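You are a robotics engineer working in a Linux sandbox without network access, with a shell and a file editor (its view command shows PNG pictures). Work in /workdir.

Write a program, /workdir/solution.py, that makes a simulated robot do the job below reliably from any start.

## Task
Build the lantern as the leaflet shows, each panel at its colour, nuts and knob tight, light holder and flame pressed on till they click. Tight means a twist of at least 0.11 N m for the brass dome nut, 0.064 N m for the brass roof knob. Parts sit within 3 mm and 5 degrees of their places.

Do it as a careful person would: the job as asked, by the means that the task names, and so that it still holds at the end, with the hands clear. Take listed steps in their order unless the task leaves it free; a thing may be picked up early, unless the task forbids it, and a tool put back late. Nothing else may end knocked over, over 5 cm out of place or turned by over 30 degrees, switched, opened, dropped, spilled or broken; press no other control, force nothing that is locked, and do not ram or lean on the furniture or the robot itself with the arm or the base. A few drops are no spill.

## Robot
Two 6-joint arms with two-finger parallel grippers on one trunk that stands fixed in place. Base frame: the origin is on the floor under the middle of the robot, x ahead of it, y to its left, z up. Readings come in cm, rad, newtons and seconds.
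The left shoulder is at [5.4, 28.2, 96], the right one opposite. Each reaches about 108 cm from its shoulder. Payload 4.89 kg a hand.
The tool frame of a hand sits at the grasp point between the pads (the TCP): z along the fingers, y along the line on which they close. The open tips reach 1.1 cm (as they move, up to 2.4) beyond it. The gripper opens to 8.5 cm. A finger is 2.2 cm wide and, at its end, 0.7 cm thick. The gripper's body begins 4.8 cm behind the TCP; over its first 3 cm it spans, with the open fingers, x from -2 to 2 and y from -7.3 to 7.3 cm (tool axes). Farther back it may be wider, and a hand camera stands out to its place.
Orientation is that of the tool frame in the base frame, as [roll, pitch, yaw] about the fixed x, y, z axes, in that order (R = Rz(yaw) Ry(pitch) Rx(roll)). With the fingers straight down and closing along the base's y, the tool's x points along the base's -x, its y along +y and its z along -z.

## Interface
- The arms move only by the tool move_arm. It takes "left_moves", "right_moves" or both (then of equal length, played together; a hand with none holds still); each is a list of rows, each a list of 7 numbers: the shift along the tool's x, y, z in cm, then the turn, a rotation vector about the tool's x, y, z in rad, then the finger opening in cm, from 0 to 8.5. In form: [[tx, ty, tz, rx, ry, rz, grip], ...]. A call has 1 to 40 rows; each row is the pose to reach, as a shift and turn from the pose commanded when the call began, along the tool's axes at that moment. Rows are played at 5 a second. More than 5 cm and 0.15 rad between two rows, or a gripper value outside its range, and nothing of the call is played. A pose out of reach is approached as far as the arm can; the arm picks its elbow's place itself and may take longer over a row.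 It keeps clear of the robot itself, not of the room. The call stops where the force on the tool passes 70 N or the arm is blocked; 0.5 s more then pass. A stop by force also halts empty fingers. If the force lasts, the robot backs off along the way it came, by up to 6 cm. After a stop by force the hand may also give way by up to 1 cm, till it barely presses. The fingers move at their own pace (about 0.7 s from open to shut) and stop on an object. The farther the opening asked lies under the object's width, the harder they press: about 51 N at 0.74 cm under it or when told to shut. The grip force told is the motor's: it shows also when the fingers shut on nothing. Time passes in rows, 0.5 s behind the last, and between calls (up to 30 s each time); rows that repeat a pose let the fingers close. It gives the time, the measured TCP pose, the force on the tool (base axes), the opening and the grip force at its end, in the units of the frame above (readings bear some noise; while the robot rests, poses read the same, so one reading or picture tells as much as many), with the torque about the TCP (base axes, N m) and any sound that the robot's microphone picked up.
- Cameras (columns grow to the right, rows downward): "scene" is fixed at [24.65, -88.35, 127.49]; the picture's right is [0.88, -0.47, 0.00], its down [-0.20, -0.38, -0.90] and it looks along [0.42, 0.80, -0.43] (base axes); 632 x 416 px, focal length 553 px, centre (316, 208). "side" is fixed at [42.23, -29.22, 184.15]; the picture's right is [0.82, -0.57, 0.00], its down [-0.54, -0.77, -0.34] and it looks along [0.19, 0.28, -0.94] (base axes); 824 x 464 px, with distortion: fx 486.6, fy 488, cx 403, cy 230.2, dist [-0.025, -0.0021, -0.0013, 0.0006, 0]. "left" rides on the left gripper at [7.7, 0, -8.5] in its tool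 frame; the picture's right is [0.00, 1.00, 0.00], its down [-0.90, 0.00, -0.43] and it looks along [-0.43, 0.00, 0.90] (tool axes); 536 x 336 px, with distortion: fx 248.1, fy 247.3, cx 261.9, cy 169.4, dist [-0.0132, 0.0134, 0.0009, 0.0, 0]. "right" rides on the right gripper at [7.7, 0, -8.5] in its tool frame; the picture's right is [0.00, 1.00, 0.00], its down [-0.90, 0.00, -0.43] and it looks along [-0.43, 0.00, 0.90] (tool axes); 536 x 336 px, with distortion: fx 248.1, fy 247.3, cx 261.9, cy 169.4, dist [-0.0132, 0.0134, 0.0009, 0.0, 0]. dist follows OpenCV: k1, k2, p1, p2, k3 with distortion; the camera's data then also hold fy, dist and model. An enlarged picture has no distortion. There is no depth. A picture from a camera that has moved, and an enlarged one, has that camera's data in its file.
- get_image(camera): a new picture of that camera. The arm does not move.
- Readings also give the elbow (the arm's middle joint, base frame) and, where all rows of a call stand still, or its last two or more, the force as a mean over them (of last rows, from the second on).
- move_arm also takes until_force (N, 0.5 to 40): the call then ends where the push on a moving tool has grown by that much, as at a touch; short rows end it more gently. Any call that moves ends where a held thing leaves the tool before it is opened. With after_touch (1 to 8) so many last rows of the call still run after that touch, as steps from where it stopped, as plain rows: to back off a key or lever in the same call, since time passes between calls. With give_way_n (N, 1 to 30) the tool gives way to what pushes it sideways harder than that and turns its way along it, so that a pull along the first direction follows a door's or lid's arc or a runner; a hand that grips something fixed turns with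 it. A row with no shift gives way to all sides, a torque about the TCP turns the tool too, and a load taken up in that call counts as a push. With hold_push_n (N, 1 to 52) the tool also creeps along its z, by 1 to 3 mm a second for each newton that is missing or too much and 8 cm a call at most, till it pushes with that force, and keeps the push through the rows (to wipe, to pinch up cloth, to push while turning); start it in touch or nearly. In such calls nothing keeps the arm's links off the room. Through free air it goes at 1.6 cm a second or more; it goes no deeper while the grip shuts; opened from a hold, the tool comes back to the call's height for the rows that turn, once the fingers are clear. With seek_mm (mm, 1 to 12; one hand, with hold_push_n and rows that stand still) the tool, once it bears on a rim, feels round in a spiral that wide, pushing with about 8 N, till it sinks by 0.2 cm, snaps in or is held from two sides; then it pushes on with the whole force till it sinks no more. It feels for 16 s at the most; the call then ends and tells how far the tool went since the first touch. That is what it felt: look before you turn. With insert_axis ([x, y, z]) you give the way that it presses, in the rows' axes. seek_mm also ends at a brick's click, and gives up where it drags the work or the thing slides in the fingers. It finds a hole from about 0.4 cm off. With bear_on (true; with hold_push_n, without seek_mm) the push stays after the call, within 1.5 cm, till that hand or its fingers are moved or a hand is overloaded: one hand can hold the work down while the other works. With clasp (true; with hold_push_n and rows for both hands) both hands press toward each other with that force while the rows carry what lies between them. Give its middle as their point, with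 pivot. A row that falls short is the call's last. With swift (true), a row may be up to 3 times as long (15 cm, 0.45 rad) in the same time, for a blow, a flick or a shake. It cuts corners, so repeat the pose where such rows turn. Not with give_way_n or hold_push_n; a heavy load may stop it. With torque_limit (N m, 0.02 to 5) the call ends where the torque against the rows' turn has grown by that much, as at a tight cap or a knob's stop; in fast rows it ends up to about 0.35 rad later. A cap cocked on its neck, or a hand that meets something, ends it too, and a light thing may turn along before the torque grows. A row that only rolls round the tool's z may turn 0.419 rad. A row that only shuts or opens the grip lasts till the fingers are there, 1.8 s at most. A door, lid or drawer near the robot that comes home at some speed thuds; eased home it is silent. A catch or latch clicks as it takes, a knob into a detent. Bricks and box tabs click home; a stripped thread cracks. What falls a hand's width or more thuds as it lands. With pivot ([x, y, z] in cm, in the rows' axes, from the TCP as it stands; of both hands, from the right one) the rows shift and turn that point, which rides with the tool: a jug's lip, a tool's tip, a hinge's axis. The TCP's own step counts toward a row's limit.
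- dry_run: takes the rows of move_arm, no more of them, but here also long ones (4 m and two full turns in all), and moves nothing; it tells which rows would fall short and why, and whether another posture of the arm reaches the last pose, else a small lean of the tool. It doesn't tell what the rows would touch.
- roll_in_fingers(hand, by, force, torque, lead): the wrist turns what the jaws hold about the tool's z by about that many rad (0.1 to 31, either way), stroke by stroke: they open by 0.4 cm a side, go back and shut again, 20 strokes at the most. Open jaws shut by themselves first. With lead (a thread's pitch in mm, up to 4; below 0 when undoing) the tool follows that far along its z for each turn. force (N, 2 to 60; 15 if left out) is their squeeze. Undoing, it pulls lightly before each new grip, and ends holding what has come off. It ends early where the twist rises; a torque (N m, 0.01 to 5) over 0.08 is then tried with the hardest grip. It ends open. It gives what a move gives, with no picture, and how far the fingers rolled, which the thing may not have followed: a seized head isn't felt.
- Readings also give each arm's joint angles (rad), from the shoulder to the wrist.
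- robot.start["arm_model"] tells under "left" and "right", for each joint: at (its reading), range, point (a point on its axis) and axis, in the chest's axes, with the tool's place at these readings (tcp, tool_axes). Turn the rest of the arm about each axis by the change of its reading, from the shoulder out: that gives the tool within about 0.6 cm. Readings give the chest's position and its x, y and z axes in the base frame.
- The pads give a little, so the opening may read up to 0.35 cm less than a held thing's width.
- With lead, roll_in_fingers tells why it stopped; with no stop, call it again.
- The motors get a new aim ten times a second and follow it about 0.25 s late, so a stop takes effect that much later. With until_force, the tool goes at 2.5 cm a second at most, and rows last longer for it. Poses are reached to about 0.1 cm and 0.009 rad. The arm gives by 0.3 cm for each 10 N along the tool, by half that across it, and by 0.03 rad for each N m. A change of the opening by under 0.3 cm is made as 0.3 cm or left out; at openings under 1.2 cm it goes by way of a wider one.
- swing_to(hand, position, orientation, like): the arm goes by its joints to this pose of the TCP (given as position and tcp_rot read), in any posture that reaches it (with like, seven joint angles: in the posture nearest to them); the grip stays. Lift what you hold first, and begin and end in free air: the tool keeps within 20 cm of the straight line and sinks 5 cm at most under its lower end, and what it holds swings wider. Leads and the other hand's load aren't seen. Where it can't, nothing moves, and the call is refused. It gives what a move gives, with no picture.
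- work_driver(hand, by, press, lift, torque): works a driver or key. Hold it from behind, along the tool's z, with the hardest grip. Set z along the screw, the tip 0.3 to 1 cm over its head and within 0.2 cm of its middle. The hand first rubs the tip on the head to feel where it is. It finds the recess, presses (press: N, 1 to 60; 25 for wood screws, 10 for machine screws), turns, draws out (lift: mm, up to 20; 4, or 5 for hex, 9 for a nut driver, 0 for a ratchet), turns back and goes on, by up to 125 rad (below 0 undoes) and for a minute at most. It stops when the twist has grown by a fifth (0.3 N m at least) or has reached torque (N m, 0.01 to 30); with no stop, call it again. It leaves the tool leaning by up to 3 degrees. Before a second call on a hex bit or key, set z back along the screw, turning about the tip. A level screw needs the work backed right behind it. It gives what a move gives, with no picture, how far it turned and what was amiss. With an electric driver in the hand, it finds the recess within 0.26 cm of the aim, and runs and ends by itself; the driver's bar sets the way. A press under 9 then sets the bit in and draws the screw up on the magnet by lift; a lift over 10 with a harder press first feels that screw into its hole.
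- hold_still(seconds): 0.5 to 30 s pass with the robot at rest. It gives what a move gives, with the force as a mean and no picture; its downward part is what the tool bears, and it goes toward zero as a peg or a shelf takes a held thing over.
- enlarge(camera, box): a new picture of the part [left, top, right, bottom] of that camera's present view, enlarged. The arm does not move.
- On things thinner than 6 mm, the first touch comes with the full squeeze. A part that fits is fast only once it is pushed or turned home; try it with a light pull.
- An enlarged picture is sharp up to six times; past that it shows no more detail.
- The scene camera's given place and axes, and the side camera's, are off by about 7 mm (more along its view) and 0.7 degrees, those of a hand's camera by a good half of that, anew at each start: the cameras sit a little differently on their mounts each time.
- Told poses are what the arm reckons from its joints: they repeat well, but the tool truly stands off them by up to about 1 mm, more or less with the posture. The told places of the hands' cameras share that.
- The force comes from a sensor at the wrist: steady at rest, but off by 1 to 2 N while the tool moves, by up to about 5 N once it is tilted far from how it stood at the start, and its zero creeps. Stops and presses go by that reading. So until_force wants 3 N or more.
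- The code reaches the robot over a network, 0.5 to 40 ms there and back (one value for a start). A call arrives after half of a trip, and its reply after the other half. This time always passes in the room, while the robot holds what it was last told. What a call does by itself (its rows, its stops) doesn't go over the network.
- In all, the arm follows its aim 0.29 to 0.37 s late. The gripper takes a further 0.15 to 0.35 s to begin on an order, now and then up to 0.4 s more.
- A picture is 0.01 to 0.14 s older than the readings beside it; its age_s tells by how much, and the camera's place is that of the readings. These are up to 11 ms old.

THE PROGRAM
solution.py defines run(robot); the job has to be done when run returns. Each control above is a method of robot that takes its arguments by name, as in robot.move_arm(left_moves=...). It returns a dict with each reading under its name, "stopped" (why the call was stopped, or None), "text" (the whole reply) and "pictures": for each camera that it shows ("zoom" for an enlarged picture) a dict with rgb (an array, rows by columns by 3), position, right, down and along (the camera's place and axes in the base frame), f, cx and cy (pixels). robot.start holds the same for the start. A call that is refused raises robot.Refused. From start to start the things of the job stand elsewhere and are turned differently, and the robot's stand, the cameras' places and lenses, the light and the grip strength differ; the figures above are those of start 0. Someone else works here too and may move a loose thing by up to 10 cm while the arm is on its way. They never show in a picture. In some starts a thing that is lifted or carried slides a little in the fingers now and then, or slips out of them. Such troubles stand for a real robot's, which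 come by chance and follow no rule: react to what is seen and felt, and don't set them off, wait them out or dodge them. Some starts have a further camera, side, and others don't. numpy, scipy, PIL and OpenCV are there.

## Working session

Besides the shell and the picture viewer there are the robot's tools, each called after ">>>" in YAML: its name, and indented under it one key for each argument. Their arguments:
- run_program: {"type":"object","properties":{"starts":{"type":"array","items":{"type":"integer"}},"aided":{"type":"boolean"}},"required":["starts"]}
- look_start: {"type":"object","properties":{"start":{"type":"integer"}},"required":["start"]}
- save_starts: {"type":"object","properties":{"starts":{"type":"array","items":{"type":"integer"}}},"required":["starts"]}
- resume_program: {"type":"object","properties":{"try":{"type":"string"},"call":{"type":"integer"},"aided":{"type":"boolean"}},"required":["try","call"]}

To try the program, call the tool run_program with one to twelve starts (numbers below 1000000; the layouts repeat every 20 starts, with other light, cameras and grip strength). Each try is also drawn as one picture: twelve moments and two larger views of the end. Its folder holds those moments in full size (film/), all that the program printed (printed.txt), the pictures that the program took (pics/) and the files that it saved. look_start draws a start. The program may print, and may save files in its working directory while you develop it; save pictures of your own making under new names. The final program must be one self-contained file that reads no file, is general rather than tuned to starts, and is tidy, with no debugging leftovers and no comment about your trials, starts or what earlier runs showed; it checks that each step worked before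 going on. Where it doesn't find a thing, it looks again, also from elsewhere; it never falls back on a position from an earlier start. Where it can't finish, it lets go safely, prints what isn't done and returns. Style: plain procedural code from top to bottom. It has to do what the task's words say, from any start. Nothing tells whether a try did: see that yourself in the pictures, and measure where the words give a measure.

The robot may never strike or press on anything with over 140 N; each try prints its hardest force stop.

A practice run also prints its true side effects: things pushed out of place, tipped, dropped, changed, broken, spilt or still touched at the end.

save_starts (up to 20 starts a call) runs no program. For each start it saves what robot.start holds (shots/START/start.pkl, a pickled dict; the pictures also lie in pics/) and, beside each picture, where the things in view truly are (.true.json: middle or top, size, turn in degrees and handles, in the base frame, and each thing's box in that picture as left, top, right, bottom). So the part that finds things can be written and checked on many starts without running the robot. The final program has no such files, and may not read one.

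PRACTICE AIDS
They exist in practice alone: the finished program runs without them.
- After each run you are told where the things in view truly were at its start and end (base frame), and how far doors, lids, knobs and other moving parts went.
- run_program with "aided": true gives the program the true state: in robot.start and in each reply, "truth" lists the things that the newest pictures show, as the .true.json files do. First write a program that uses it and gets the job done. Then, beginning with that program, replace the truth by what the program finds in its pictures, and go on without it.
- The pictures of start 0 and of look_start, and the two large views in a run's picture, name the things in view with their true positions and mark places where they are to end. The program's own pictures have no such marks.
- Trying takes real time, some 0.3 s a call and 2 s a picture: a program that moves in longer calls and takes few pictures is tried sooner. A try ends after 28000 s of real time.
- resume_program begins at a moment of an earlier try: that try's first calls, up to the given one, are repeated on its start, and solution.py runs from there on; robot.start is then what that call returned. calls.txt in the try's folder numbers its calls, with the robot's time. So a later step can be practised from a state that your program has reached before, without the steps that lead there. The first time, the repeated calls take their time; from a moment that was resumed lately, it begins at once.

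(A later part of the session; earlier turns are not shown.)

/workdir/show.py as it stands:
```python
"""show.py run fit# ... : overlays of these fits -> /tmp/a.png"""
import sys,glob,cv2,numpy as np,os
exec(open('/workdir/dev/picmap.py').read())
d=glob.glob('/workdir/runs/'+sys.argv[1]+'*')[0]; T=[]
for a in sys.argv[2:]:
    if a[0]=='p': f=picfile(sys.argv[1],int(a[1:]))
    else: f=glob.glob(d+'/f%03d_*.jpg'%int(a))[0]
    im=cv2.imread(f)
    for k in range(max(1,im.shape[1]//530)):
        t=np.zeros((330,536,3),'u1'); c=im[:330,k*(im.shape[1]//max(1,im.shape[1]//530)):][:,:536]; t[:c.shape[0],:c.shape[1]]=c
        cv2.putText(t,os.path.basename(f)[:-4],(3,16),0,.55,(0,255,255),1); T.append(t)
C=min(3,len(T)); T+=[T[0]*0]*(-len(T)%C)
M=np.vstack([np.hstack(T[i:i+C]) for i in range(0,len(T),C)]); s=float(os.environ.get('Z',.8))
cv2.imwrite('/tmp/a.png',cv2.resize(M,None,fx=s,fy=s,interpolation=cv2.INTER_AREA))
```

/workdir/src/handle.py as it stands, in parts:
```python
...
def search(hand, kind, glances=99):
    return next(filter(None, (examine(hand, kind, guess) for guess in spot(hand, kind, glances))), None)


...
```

```bash
cd /workdir && python3 lg.py 015_start3 120 190 'meas|hover|TOUCH' | cut -c1-140 | head -24; echo; python3 lg.py 015_start3 236 275 'meas|hover|TOUCH'| cut -c1-140 | head; echo; for s in 0 1 2 6 11 13 19; do python3 lg.py 015_start$s 0 300 | awk '/put_flame/{on=1} /CHECKPOINT flame/{exit} on' | grep -A6 -e '-> hover' | grep 'move r' | head -6| cut -c1-110; echo; done
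```

```text
 121 191.8 meas #36 flame n1 sh 0.95 [57.1 -58.98 75.29] yaw 120.2 tilt 89.5 
 121 191.8 meas #37 flame n4 sh 0.83 [57.12 -59.01 75.27] yaw 121.2 tilt 89.5 
 123 196.0 move r {u3.0} [57.1 -57.51 77.19] F [0.9 -0.5 0.7] w 2.66 | s12 TOUCH
 134 216.5 move r {u3.0} [71.03 -69.03 76.1] F [0.2 -0.5 0.3] w 1.33 | s13 TOUCH
 142 233.0 meas #46 flame n2 sh 0.82 [72.35 -68.18 74.02] yaw 1.4 tilt 1.5 ag 0.28
 145 237.1 meas #47 flame n1 sh 0.86 [72.43 -68.12 74.02] yaw 1.4 tilt 0.0 
 145 237.1 meas #48 flame n4 sh 0.65 [72.44 -68.14 73.98] yaw 1.4 tilt 0.1 
 149 243.2 hover
 154 249.4 meas #50 base n1 sh 0.82 [70.57 -22.22 74.06] yaw 14.7 tilt 0.1 TRUE [70.7, -22.2] z74.0 y-75.0 t0
 157 251.6 -> hover [70.54 -22.35 82.5] yaw -165.1 tilt 180.0
 163 258.8 move r {u3.0} [70.58 -22.35 81.87] F [0. -0.6 -1.] w 1.33 | s8 TOUCH
 166 262.9 move r {u3.0} [70.69 -22.38 81.95] F [0.2 -0.3 -0.3] w 1.33 | s8 TOUCH
 169 267.1 move r {u3.0} [70.59 -22.24 81.9] F [0.8 -0.5 -0.5] w 1.33 | s8 TOUCH
 173 272.4 move r {u3.0} [70.48 -22.23 81.95] F [0.2 -0.4 -0.6] w 1.33 | s8 TOUCH
 180 280.4 move r {u3.0} [70.32 -22.37 82.07] F [0. -0.7 -0.7] w 1.33 | s7 TOUCH
 187 288.3 move r {u3.0} [70.5 -22.55 82.07] F [0.2 -0.8 0.2] w 1.33 | s7 TOUCH

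 243 358.9 meas #58 base n2 sh 0.86 [70.59 -22.25 74.06] yaw 14.8 tilt 0.1 TRUE [70.7, -22.2] z74.0 y-75.0 t0
 248 366.0 meas #59 light n2 sh 0.72 [70.57 -22.29 76.36] yaw 14.8 tilt 0.0 TRUE [70.6, -22.3] z76.3 y-75.0 t0
 248 366.0 hover
 252 370.6 meas #67 base n1 sh 0.84 [70.57 -22.19 74.05] yaw 14.8 tilt 0.1 TRUE [70.7, -22.2] z74.0 y-75.0 t0
 255 372.7 -> hover [70.53 -22.36 82.48] yaw -165.1 tilt 179.9
 261 380.0 move r {u3.0} [70.57 -22.35 81.87] F [0.3 -0.3 -1.1] w 1.33 | s8 TOUCH
 265 384.9 move r {u3.0} [70.7 -22.41 82.01] F [0.2 -0.2 -0.7] w 1.33 | s7 TOUCH
 268 389.1 move r {u3.0} [70.59 -22.22 81.91] F [0. -0.3 -0.2] w 1.33 | s8 TOUCH
 275 397.2 move r {u3.0} [70.48 -22.22 81.91] F [0.4 -0.1 -0.2] w 1.33 | s8 TOUCH

 169 264.5 move r {u3.0} [74.2 -12.24 81.61] F [-0.1 0.4 0.2] w 1.33 | 
 170 265.8 move r {u4.0} [74.19 -12.24 81.45] F [0.1 0.2 0.3] w 1.33 | s4 TOUCH
 178 278.4 move r {u5.0} [74.32 -11.87 83.75] F [-0.3 -0.2 1.3] w 0.0 | s16 TOUCH
 179 281.1 move r {'hold_push_n': 12} [74.35 -11.83 83.65] F [-0.7 -0.4 13.1] w 0.0 | 
 180 283.7 move r {'hold_push_n': 22} [74.42 -11.84 83.5] F [-2.8 -0.8 22.9] w 0.0 | heard: snap

 185 324.2 move r {u3.0} [81.32 -17.04 81.67] F [0.6 0.2 0.1] w 1.27 | 
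 186 325.4 move r {u4.0} [81.32 -17.06 81.51] F [0.3 0. 0.5] w 1.27 | s3 TOUCH
 191 335.2 move r {u5.0} [81.36 -16.72 83.84] F [0.2 0.5 1.] w 0.0 | s17 TOUCH
 192 337.9 move r {'hold_push_n': 12} [81.4 -16.69 83.78] F [-0.9 0.4 11.3] w 0.0 | 
 193 340.6 move r {'hold_push_n': 22} [81.55 -16.69 83.64] F [0.3 -0.3 23.2] w 0.0 | 
 194 343.3 move r {'hold_push_n': 32} [81.57 -16.19 82.77] F [3.2 11.5 31.4] w 0.0 | 

 196 326.8 move r {u3.0} [76.03 -16.13 81.68] F [0.6 0.3 0.4] w 1.33 | 
 197 328.1 move r {u4.0} [76.04 -16.15 81.53] F [-0.1 0.3 0.8] w 1.33 | s4 TOUCH
 203 338.9 move r {u5.0} [76.1 -15.73 83.84] F [0. 0.2 1.2] w 0.0 | s17 TOUCH
 204 341.6 move r {'hold_push_n': 12} [76.13 -15.75 83.76] F [-0.7 0.5 11.4] w 0.0 | 
 205 344.2 move r {'hold_push_n': 22} [76.25 -15.67 83.55] F [0.4 1.6 21.2] w 0.0 | 
 206 346.9 move r {'hold_push_n': 32} [76.29 -15.65 83.5] F [-2.2 0.5 31.8] w 0.0 | 

 196 322.9 move r {u3.0} [79.56 -12.55 81.85] F [-0.2 0.7 0.9] w 1.31 | 
 197 324.2 move r {u4.0} [79.59 -12.54 81.68] F [-0.7 0.2 1.3] w 1.31 | s3 TOUCH
 203 334.9 move r {u5.0} [79.53 -12.15 83.85] F [-0.6 0.6 1.9] w 0.0 | s17 TOUCH
 204 337.5 move r {'hold_push_n': 12} [79.55 -12.13 83.78] F [-0.4 0. 12.4] w 0.0 | 
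 205 340.1 move r {'hold_push_n': 22} [79.51 -12.13 83.61] F [-1.8 -0.2 21.6] w 0.0 | heard: snap

 214 356.2 move r {u3.0} [72.02 -8.66 81.71] F [0. -0.2 0.8] w 1.33 | 
 215 357.4 move r {u4.0} [72.02 -8.66 81.66] F [0. -0.2 1.5] w 1.33 | s3 TOUCH
 223 370.8 move r {u5.0} [71.99 -8.27 83.83] F [-0.4 -0.1 2.] w 0.0 | s17 TOUCH
 224 373.5 move r {'hold_push_n': 12} [72.03 -8.3 83.74] F [-0.8 -0.3 12.1] w 0.0 | 
 225 376.2 move r {'hold_push_n': 22} [72.01 -8.28 83.58] F [-1.8 -1.3 21.9] w 0.0 | heard: snap

 282 432.1 move r {u3.0} [71.63 -7.47 81.81] F [0.1 -0.4 -0.4] w 1.31 | 
 283 433.3 move r {u4.0} [71.63 -7.48 81.58] F [-0.6 -0.1 0.6] w 1.31 | s4 TOUCH
 290 445.2 move r {u5.0} [71.69 -7.24 83.81] F [0. -0.2 0.5] w 0.0 | s17 TOUCH
 291 447.8 move r {'hold_push_n': 12} [71.76 -7.2 83.76] F [-1.5 -1. 12.1] w 0.0 | 
 292 450.4 move r {'hold_push_n': 22} [71.81 -7.13 83.66] F [1. 0.2 22.3] w 0.0 | 
 293 453.0 move r {'hold_push_n': 32} [71.86 -7.18 83.64] F [-1. -0.6 33.] w 0.0 | 

 197 320.9 move r {u3.0} [79.95 -12.93 81.58] F [0.2 -0.4 0.5] w 1.32 | 
 198 322.2 move r {u4.0} [79.97 -12.94 81.56] F [0. -0.2 1.] w 1.32 | s4 TOUCH
 204 333.1 move r {u5.0} [80.02 -12.58 83.82] F [-0.7 0.5 1.5] w 0.0 | s16 TOUCH
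 205 335.7 move r {'hold_push_n': 12} [80.07 -12.58 83.72] F [-0.4 0. 12.] w 0.0 | 
 206 338.4 move r {'hold_push_n': 22} [80.04 -12.58 83.58] F [-2.4 -0.6 22.9] w 0.0 | heard: snap
Exception ignored on flushing sys.stdout:
BrokenPipeError: [Errno 32] Broken pipe
Exception ignored on flushing sys.stdout:
BrokenPipeError: [Errno 32] Broken pipe
Exception ignored on flushing sys.stdout:
BrokenPipeError: [Errno 32] Broken pipe
Exception ignored on flushing sys.stdout:
BrokenPipeError: [Errno 32] Broken pipe
```

```bash
cd /workdir && for s in 6 13 3 11; do echo == $s; grep -n "roll" runs/015_start$s/log.txt | tail -7 | sed 's/{.*}//; s/  */ /g' | cut -c1-260; done 2>/dev/null | head -36; python3 lg.py 015_start13 1360 1384 'move|meas|hover' | cut -c1-130 | tail -6
```

```text
== 6
708: 907 1956.2 roll r [74.64 -7.62 92.09] F [-0.8 -0.3 -0.8] w 2.71 | fingers rolled: 18.5 strokes: 7
709: 908 2017.0 roll r [74.59 -7.61 91.84] F [-0.9 0.8 -0.8] w 2.65 | fingers rolled: 15.708 strokes: 6
710: 909 2049.9 roll r [74.6 -7.63 91.79] F [-0.8 0.4 -0.6] w 2.65 | fingers rolled: 3.176 strokes: 4 stopped: the twist at the wrist rose to the torque asked for
801:1025 2280.0 roll r [ 79.54 -12.67 96.69] F [-0.2 0.2 -0.4] w 3.45 | fingers rolled: 18.151 strokes: 7
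802:1026 2342.2 roll r [ 79.57 -12.71 96.92] F [-0.9 0.3 -0.4] w 3.24 | fingers rolled: 15.708 strokes: 6
803:1027 2380.3 roll r [ 79.56 -12.77 97.41] F [-1. 0. 0.1] w 0.0 | fingers rolled: 5.358 strokes: 3 stopped: the grip shut on nothing
831:1076 2518.5 roll r [ 79.55 -12.63 96.1 ] F [-0.7 0.2 -0.5] w 3.45 | fingers rolled: 0.017 strokes: 2 stopped: the twist at the wrist rose to the torque asked for
== 13
834:1225 2275.9 roll r [ 76.03 -13.26 91.92] F [-1. -0.7 0.7] w 2.71 | fingers rolled: 4.119 strokes: 4 stopped: the twist at the wrist rose to the torque asked for
872:1277 2416.7 roll r [67.4 -2. 91.98] F [-1. 0. -0.1] w 2.71 | fingers rolled: 18.5 strokes: 7
873:1278 2477.2 roll r [67.49 -1.95 91.84] F [-1.3 -0.1 0.1] w 2.6 | fingers rolled: 15.708 strokes: 6
874:1279 2510.7 roll r [67.36 -1.98 91.81] F [-0.5 -0.5 -0.3] w 2.65 | fingers rolled: 3.56 strokes: 4 stopped: the twist at the wrist rose to the torque asked for
962:1376 2713.2 roll r [71.73 -7.55 96.14] F [-0.7 -0.6 0.4] w 3.45 | fingers rolled: 18.5 strokes: 7
963:1377 2773.3 roll r [71.74 -7.6 96.05] F [-1.2 -0.5 0.3] w 3.45 | fingers rolled: 15.708 strokes: 6
964:1378 2806.3 roll r [71.79 -7.54 96.07] F [-0.4 -0.3 0.2] w 3.4 | fingers rolled: 3.176 strokes: 4 stopped: the twist at the wrist rose to the torque asked for
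== 3
1076:1794 3156.3 roll r [ 76.78 -25.84 91.6 ] F [ 3.6 -2.2 -0.4] w 2.77 | fingers rolled: 3.997 strokes: 4 stopped: the twist at the wrist rose to the torque asked for
1119:1830 3267.2 roll r [ 64.62 -18.59 92.22] F [ 3. -1.8 -0.7] w 2.74 | fingers rolled: 18.151 strokes: 7
1120:1831 3328.2 roll r [ 64.62 -18.52 91.99] F [ 3.6 -1.8 -0.7] w 2.59 | fingers rolled: 15.708 strokes: 6
1121:1832 3372.6 roll r [ 64.69 -18.53 91.82] F [ 3.1 -1.9 -0.8] w 2.63 | fingers rolled: 6.301 strokes: 5 stopped: the twist at the wrist rose to the torque asked for
1278:2001 3694.0 roll r [ 70.67 -22.32 96.25] F [ 2.9 -1.5 -0.9] w 3.46 | fingers rolled: 18.326 strokes: 7
1279:2002 3755.8 roll r [ 70.77 -22.35 96.52] F [ 3. -1.8 -0.5] w 3.46 | fingers rolled: 15.708 strokes: 6
1280:2003 3790.3 roll r [ 70.79 -22.27 96.48] F [ 3.3 -1.6 -0.5] w 3.2 | fingers rolled: 3.543 strokes: 4 stopped: the twist at the wrist rose to the torque asked for
== 11
881:1406 2690.3 roll r [ 76.83 -13.83 91.76] F [-0.5 0.3 0.1] w 2.63 | fingers rolled: 15.708 strokes: 6
882:1407 2725.5 roll r [ 76.87 -13.78 91.76] F [-0.5 0.6 0.1] w 2.66 | fingers rolled: 3.944 strokes: 4 stopped: the twist at the wrist rose to the torque asked for
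913:1442 2840.6 roll r [66.96 -3.65 91.93] F [-0.2 0.9 0.1] w 2.77 | fingers rolled: 18.5 strokes: 7
914:1443 2903.1 roll r [66.93 -3.64 91.7 ] F [-0.2 1.1 -0.3] w 2.77 | fingers rolled: 15.708 strokes: 6
915:1444 2937.8 roll r [66.92 -3.62 91.65] F [-0.6 0.9 0. ] w 2.74 | fingers rolled: 3.595 strokes: 4 stopped: the twist at the wrist rose to the torque asked for
1037:1581 3213.5 roll r [71.77 -8.6 96.59] F [-0.1 1.1 0.1] w 3.38 | fingers rolled: 18.5 strokes: 7
1038:1582 3277.8 roll r [71.82 -8.57 97.57] F [-0.2 0.8 -0.1] w 0.0 | fingers rolled: 12.741 strokes: 5 stopped: the grip shut on nothing
1369 2643.3 meas #363 frame n1 sh 0.44 [71.71 -7.58 87.84] yaw -6.5 tilt 0.1 TRUE [71.7, -7.6] z87.8 y-97.0 t0
1369 2643.3 -> seems_unmoved 1.0
1372 2646.3 move r {u4.0} [71.81 -7.5 97.07] F [-0.6 -0.4 -0.1] w 2.28 | 
1372 2646.3 -> hover [71.81 -7.56 97.12] yaw -150.0 tilt 180.0
1375 2650.6 move r {u3.0} [71.81 -7.57 96.47] F [-1.7 -0.6 1.2] w 2.28 | s9 TOUCH
1384 2816.4 meas #365 knob n2 sh 0.62 [71.7 -7.54 92.22] yaw -7.2 tilt 0.1 
```

```bash
cd /workdir && for s in 13 4 10; do echo == $s; grep -E "touch|pushed|level|press|eased|closed|lifted|FLAT" runs/017_start$s/log.txt | head -13 | sed 's/  */ /g' | cut -c1-130; done
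```

```text
== 13
 75 132.3 FLAT [65.09 9.04 74.12] width dir 133.4 normal [-0.16 -0.03 -0.99]
 78 139.3 touch 74.62 [65.48 8.55 75.97] F [0. 0.2 1.4] w 8.51 0.3
 80 142.5 pushed [65. 9.12 76.06] F [ 0.1 -0.4 1.1] w 8.51 0.1
 81 144.3 level [64.93 9.16 76.15] F [-1.7 -1. 6. ] w 8.56 0.7
 82 146.2 level2 [64.93 9.25 76.15] F [-3.7 0.6 12.1] w 8.56 1.9
 83 148.4 press 10 [64.95 9.23 76.17] F [-1.8 1.5 10.1] w 8.56 1.0
 84 150.6 press 20 [64.98 9.19 76.04] F [-3.6 2.2 20.8] w 8.67 3.2
 85 152.8 press 30 [65. 9.15 75.97] F [-5. 2.7 29.1] w 8.72 3.4
 86 155.0 press 45 [65.06 9.15 75.9 ] F [-6. 3. 45.6] w 8.76 4.7
 96 166.5 FLAT [64.99 9.51 74.03] width dir 134.4 normal [-0.11 -0.06 -0.99]
 115 194.8 FLAT [61.3 6.04 73.84] width dir 45.8 normal [-0.48 -0.04 -0.88]
 127 217.9 FLAT [63.2 3.78 74.01] width dir 159.4 normal [-0.02 -0.24 -0.97]
 130 225.0 touch 74.91 [66. 2.83 77.31] F [-0.4 0. 0.3] w 4.53 0.2
== 4
 76 134.0 FLAT [64.81 -0.44 74.06] width dir 131.4 normal [-0.19 -0. -0.98]
 79 140.8 touch 74.79 [65.24 -0.9 76.16] F [ 0.2 -0.1 1.4] w 8.53 0.1
 81 144.1 pushed [64.75 -0.39 76.26] F [ 0.3 -0.3 0.7] w 8.53 0.7
 82 145.9 level [64.74 -0.34 76.16] F [ 0.3 -0.6 1.8] w 8.67 2.0
 83 147.8 level2 [64.73 -0.33 76.2 ] F [ 0. -0.1 7.8] w 8.67 1.4
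 84 150.1 press 10 [64.73 -0.32 76.18] F [0.1 0.2 9.4] w 8.67 1.7
 85 152.3 press 20 [64.76 -0.33 76.13] F [-1.5 0.8 19.5] w 8.67 1.9
 86 154.6 press 30 [64.81 -0.36 76.1 ] F [-3.3 1.5 28.9] w 8.67 1.8
 87 156.8 press 45 [64.8 -0.36 75.42] F [-4.7 1.9 43.9] w 8.64 2.7
 92 161.1 eased [64.63 -0.23 75.67] F [ 0. -0.4 0.8] w 8.64 1.6
 93 162.8 closed [64.63 -0.22 75.67] F [-0.2 0. 0.2] w 8.64 18.4
 94 163.8 lifted [64.64 -0.25 76.62] F [ 0.1 0.1 -0.6] w 8.64 18.1
 104 174.9 FLAT [67.63 5.5 74.15] width dir 0.4 normal [ 0.08 0.01 -1. ]
== 10
 76 132.5 FLAT [63.22 13.46 74.04] width dir 131.2 normal [-0.19 0. -0.98]
 79 139.0 touch 74.86 [63.62 13.02 76.21] F [-0.3 -0.6 1.4] w 8.5 0.7
 81 142.5 pushed [63.14 13.54 76.25] F [ 0.1 -0.2 -0.2] w 8.5 0.0
 82 144.3 level [63.13 13.56 76.14] F [-0.3 0.2 -0.1] w 8.5 0.1
 83 146.1 level2 [63.14 13.55 76.12] F [-0.8 -0.1 5.4] w 8.5 1.2
 84 148.3 press 10 [63.1 13.6 76.11] F [-2.3 0.2 9.9] w 8.54 1.5
 85 150.5 press 20 [63.03 13.67 75.98] F [-7.2 1.8 21.4] w 8.62 2.9
 86 152.7 press 30 [63.18 13.66 75.73] F [-5.4 3.7 29.5] w 8.54 0.0
 87 154.9 press 45 [63.22 13.61 75.71] F [-8.2 4.5 44.9] w 8.62 0.1
 92 159.0 eased [63.1 13.63 75.94] F [-0.7 0. 3. ] w 8.62 1.0
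 93 160.2 closed [63.11 13.62 76.03] F [-1.4 0.8 5.4] w 8.35 2.2
 94 161.2 lifted [63.09 13.67 76.87] F [-0.3 0. -0.7] w 8.23 0.1
 104 172.0 FLAT [63.72 13. 74.06] width dir 128.0 normal [-0.12 -0.06 -0.99]
```

```bash
cd /workdir
grep -h "left the tool" runs/015_*/log.txt | sed 's/  */ /g' | cut -c1-230 | head -16; grep -h "joints allow" -m2 -r runs/015_start6/calls.txt | head -2; head -c 600 runs/015_start6/calls.txt; ls runs/017_start4 | head -50 | tr '\n' ' '
```

```text
 889 2044.5 move r {} [ 80.98 -48.36 82.88] F [ 0.7 -0.8 -0.2] w 0.0 | stopped in row 2 (right hand): the held thing left the tool; the commanded pose is now the measured one
 69 124.8 move r {} [ 86.3 -17.22 79.55] F [-1.6 -0.3 3.8] w 3.49 | stopped in row 2 (right hand): the held thing left the tool; the commanded pose is now the measured one
 71 121.2 move r {} [71.95 -8.66 79.52] F [0.6 0. 0.6] w 3.49 | stopped in row 2 (right hand): the held thing left the tool; the commanded pose is now the measured one
 147 242.8 move r {} [ 56.47 -44.76 80.75] F [-0.4 -0.2 -0.8] w 0.0 | stopped in row 2 (right hand): the held thing left the tool; the commanded pose is now the measured one
 675 1126.9 move l {} [61.79 11.65 98.53] F [-0.8 0.9 -0.8] w 0.0 | heard: thud stopped in row 9 (left hand): the held thing left the tool; the commanded pose is now the measured one
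 77 129.6 move r {} [ 86.27 -13.07 79.54] F [0.8 1. 3.2] w 3.2 | stopped in row 2 (right hand): the held thing left the tool; the commanded pose is now the measured one
 298 488.6 move l {} [ 74.27 -4.37 105.61] F [0.4 0.6 0.3] w 0.0 | heard: thud stopped in row 7 (left hand): the held thing left the tool; the commanded pose is now the measured one
 411 681.2 move r {'until_force': 8.0} [75.2 -7.79 93.58] F [-0.1 -0.3 0.5] w 0.0 | stopped in row 16 (right hand): the held thing left the tool; the commanded pose is now the measured one
 70 117.4 move r {} [ 76.21 -16.08 79.53] F [-1.1 -0.6 3.8] w 3.24 | stopped in row 2 (right hand): the held thing left the tool; the commanded pose is now the measured one
 893 1354.8 move l {} [59.11 -4.1 98.49] F [-1.1 -1.7 1.1] w 0.0 | heard: thud stopped in row 9 (left hand): the held thing left the tool; the commanded pose is now the measured one
1586 2415.8 move r {} [ 76.37 -47.65 80.73] F [ 2.2 -1.3 -1.4] w 0.0 | stopped in row 2 (right hand): the held thing left the tool; the commanded pose is now the measured one
1622 2463.7 move r {} [ 76.39 -47.8 80.87] F [ 2.5 -1.8 -1.7] w 0.0 | stopped in row 2 (right hand): the held thing left the tool; the commanded pose is now the measured one
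1899 3480.0 move r {} [ 63.47 -51.08 96.81] F [ 3.3 -1.7 0.9] w 0.0 | heard: thud stopped in row 22 (right hand): the held thing left the tool; the commanded pose is now the measured one
1933 3533.1 move r {} [ 65.89 -50.89 96.74] F [ 2.6 -1.4 -0.7] w 0.0 | heard: thud stopped in row 6 (right hand): the held thing left the tool; the commanded pose is now the measured one
 75 131.9 move r {} [ 81.14 -12.3 79.54] F [-1. 0.9 5.7] w 3.29 | stopped in row 2 (right hand): the held thing left the tool; the commanded pose is now the measured one
1 2.9 s move_arm
2 4.9 s move_arm
3 4.9 s enlarge
4 18.2 s move_arm
5 18.2 s enlarge
6 20.3 s move_arm
7 20.3 s enlarge
8 23.7 s move_arm
9 23.8 s enlarge
10 27.2 s move_arm
11 27.2 s enlarge
12 29.1 s move_arm
13 29.1 s enlarge
14 32.1 s move_arm
15 32.2 s enlarge
16 36.5 s move_arm
17 39.6 s move_arm
18 39.6 s enlarge
19 45.5 s move_arm
20 45.6 s enlarge
21 47.6 s move_arm
22 47.6 s enlarge
23 51.1 s move_arm
24 51.1 s enlarge
25 54.5 s move_arm
26 54.6 s enlarge
27 56.6 s move_arm
28 56.6 s enlarge
29 59.7 s move_arm
30 59.7 s enlarge
31 62.5 s move_arm
32 66.0 s move_arm
33 66.0 s enlarge
calls.txt f001_post.jpg f002_green.jpg f003_green.jpg f004_green.jpg f005_green.jpg f006_green.jpg f007_green.jpg f008_green.jpg film film.png log.txt pics printed.txt res.txt solution.py 
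```

```bash
cd /workdir && grep -n "meas\|TRUE" runs/017_start4/log.txt | sed 's/  */ /g' | cut -c1-160 | tail -8; Z=0.62 python3 show.py 017_start4 p75 p76 p88 p95 p103 p104 2>&1 | tail -1; cat dev/picmap.py
```

```text
57: 134 225.0 meas #8 green n2 sh 0.30 [73.49 11.73 74.08] yaw 11.1 tilt 89.3 TRUE [70.1, 11.7] z92.3 y-90.0 t86
63: 140 237.1 TRUE {'centre': [72.4, 18.1, 77.2], 'yaw': 176.0, 'tilt': 99, 'foot_top_z': [74.8, 79.7]}
65: 142 239.2 TRUE {'centre': [72.8, 18.2, 79.1], 'yaw': 176.0, 'tilt': 99, 'foot_top_z': [76.8, 81.4]}
67: 144 241.3 TRUE {'centre': [73.5, 18.2, 80.9], 'yaw': 176.0, 'tilt': 99, 'foot_top_z': [78.7, 83.1]}
69: 146 243.4 TRUE {'centre': [74.6, 18.2, 82.5], 'yaw': 176.0, 'tilt': 99, 'foot_top_z': [80.4, 84.6]}
71: 148 245.5 TRUE {'centre': [76.0, 18.1, 83.8], 'yaw': 176.0, 'tilt': 99, 'foot_top_z': [81.9, 85.8]}
74: 150 249.0 TRUE {'centre': [80.7, 18.2, 83.3], 'yaw': 176.0, 'tilt': 99, 'foot_top_z': [81.3, 85.2]}
76: 156 255.3 TRUE {'centre': [78.6, 18.1, 87.5], 'yaw': 176.0, 'tilt': 99, 'foot_top_z': [85.6, 89.5]}
ValueError: 75 is not in list
import glob
def picfile(run,n):
    d=glob.glob(f'/workdir/runs/{run}*')[0]
    c=[int(l.split()[0]) for l in open(d+'/calls.txt') if 'enlarge' in l]
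    f=sorted(glob.glob(d+'/pics/*_zoom.png'),key=lambda x:int(x.split('/')[-1].split('_')[0]))
    return f[c.index(n)-len(c)]
```

```bash
cd /workdir && for s in 4 10 13; do echo $s $(grep enlarge runs/017_start$s/calls.txt | awk '{print $1}' | tail -22); grep "meas.*green" runs/017_start$s/log.txt | sed 's/  */ /g' | cut -c1-140 | tail -4; done; ls runs/017_start4/ck* 2>/dev/null; grep -h "fit #1 " runs/017_start*/log.txt
```

```text
4 57 60 74 76 88 95 99 102 104 114 116 121 123 131 133 139 141 143 145 147 149 155
 76 134.0 meas #5 green n2 sh 0.67 [60.46 -4.42 74.9 ] yaw -179.1 tilt 98.1 TRUE [64.3, -1.1] z74.0 y-49.0 t86
 104 174.9 meas #6 green n2 sh 0.27 [67.67 -0.45 74.12] yaw 3.8 tilt 89.7 TRUE [64.4, -0.5] z92.3 y-89.0 t87
 123 201.3 meas #7 green n2 sh 0.31 [70.4 5.86 74.92] yaw -53.7 tilt 98.0 TRUE [67.2, 5.4] z92.3 y-90.0 t86
 134 225.0 meas #8 green n2 sh 0.30 [73.49 11.73 74.08] yaw 11.1 tilt 89.3 TRUE [70.1, 11.7] z92.3 y-90.0 t86
10 55 57 60 74 76 88 95 99 102 104 114 118 120 130 132 138 140 142 144 146 148 154
 76 132.5 meas #5 green n2 sh 0.63 [58.85 9.5 74.86] yaw 178.8 tilt 97.9 TRUE [62.8, 12.8] z74.0 y-50.0 t86
 104 172.0 meas #6 green n2 sh 0.58 [59.08 9.35 74.81] yaw -154.9 tilt 97.3 TRUE [63.1, 12.6] z74.0 y-52.0 t87
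 120 197.3 meas #7 green n2 sh 0.70 [59.97 9.36 74.77] yaw -152.3 tilt 96.5 TRUE [63.8, 12.8] z74.0 y-47.0 t86
 132 219.2 meas #8 green n2 sh 0.58 [58.58 8.38 74.55] yaw -160.2 tilt 100.3 TRUE [63.4, 10.3] z74.0 y-70.0 t90
13 53 55 57 60 73 75 87 94 96 106 108 113 115 125 127 133 135 137 139 141 143 149
 75 132.3 meas #5 green n2 sh 0.72 [60.86 4.94 74.94] yaw -170.5 tilt 97.9 TRUE [64.6, 8.4] z74.0 y-47.0 t86
 96 166.5 meas #6 green n2 sh 0.73 [60.79 5.36 74.73] yaw -152.3 tilt 96.7 TRUE [64.4, 9.0] z74.0 y-45.0 t86
 115 194.8 meas #7 green n2 sh 0.33 [64.85 1.59 72.1 ] yaw -175.1 tilt 73.1 TRUE [58.3, 6.3] z74.0 y-55.0 t90
 127 217.9 meas #8 green n2 sh 0.60 [61.08 -1.6 75.42] yaw -95.3 tilt 103.6 TRUE [62.8, 3.1] z74.0 y-19.0 t90
  15   23.8   fit #1 post n6 sh 0.81 [-0.04, -0.27, 0.17, 0.0, 0.0, -0.01, -0.46, 0.07, 0.01, 0.03]
  15   23.3   fit #1 post n6 sh 0.80 [-0.1, -0.3, 0.31, -0.01, -0.0, -0.0, -0.2, 0.07, 0.08, -0.1]
  15   22.4   fit #1 post n6 sh 0.87 [0.39, 0.54, -0.64, -0.0, -0.01, -0.01, 0.92, -0.21, 0.04, 0.01]
```

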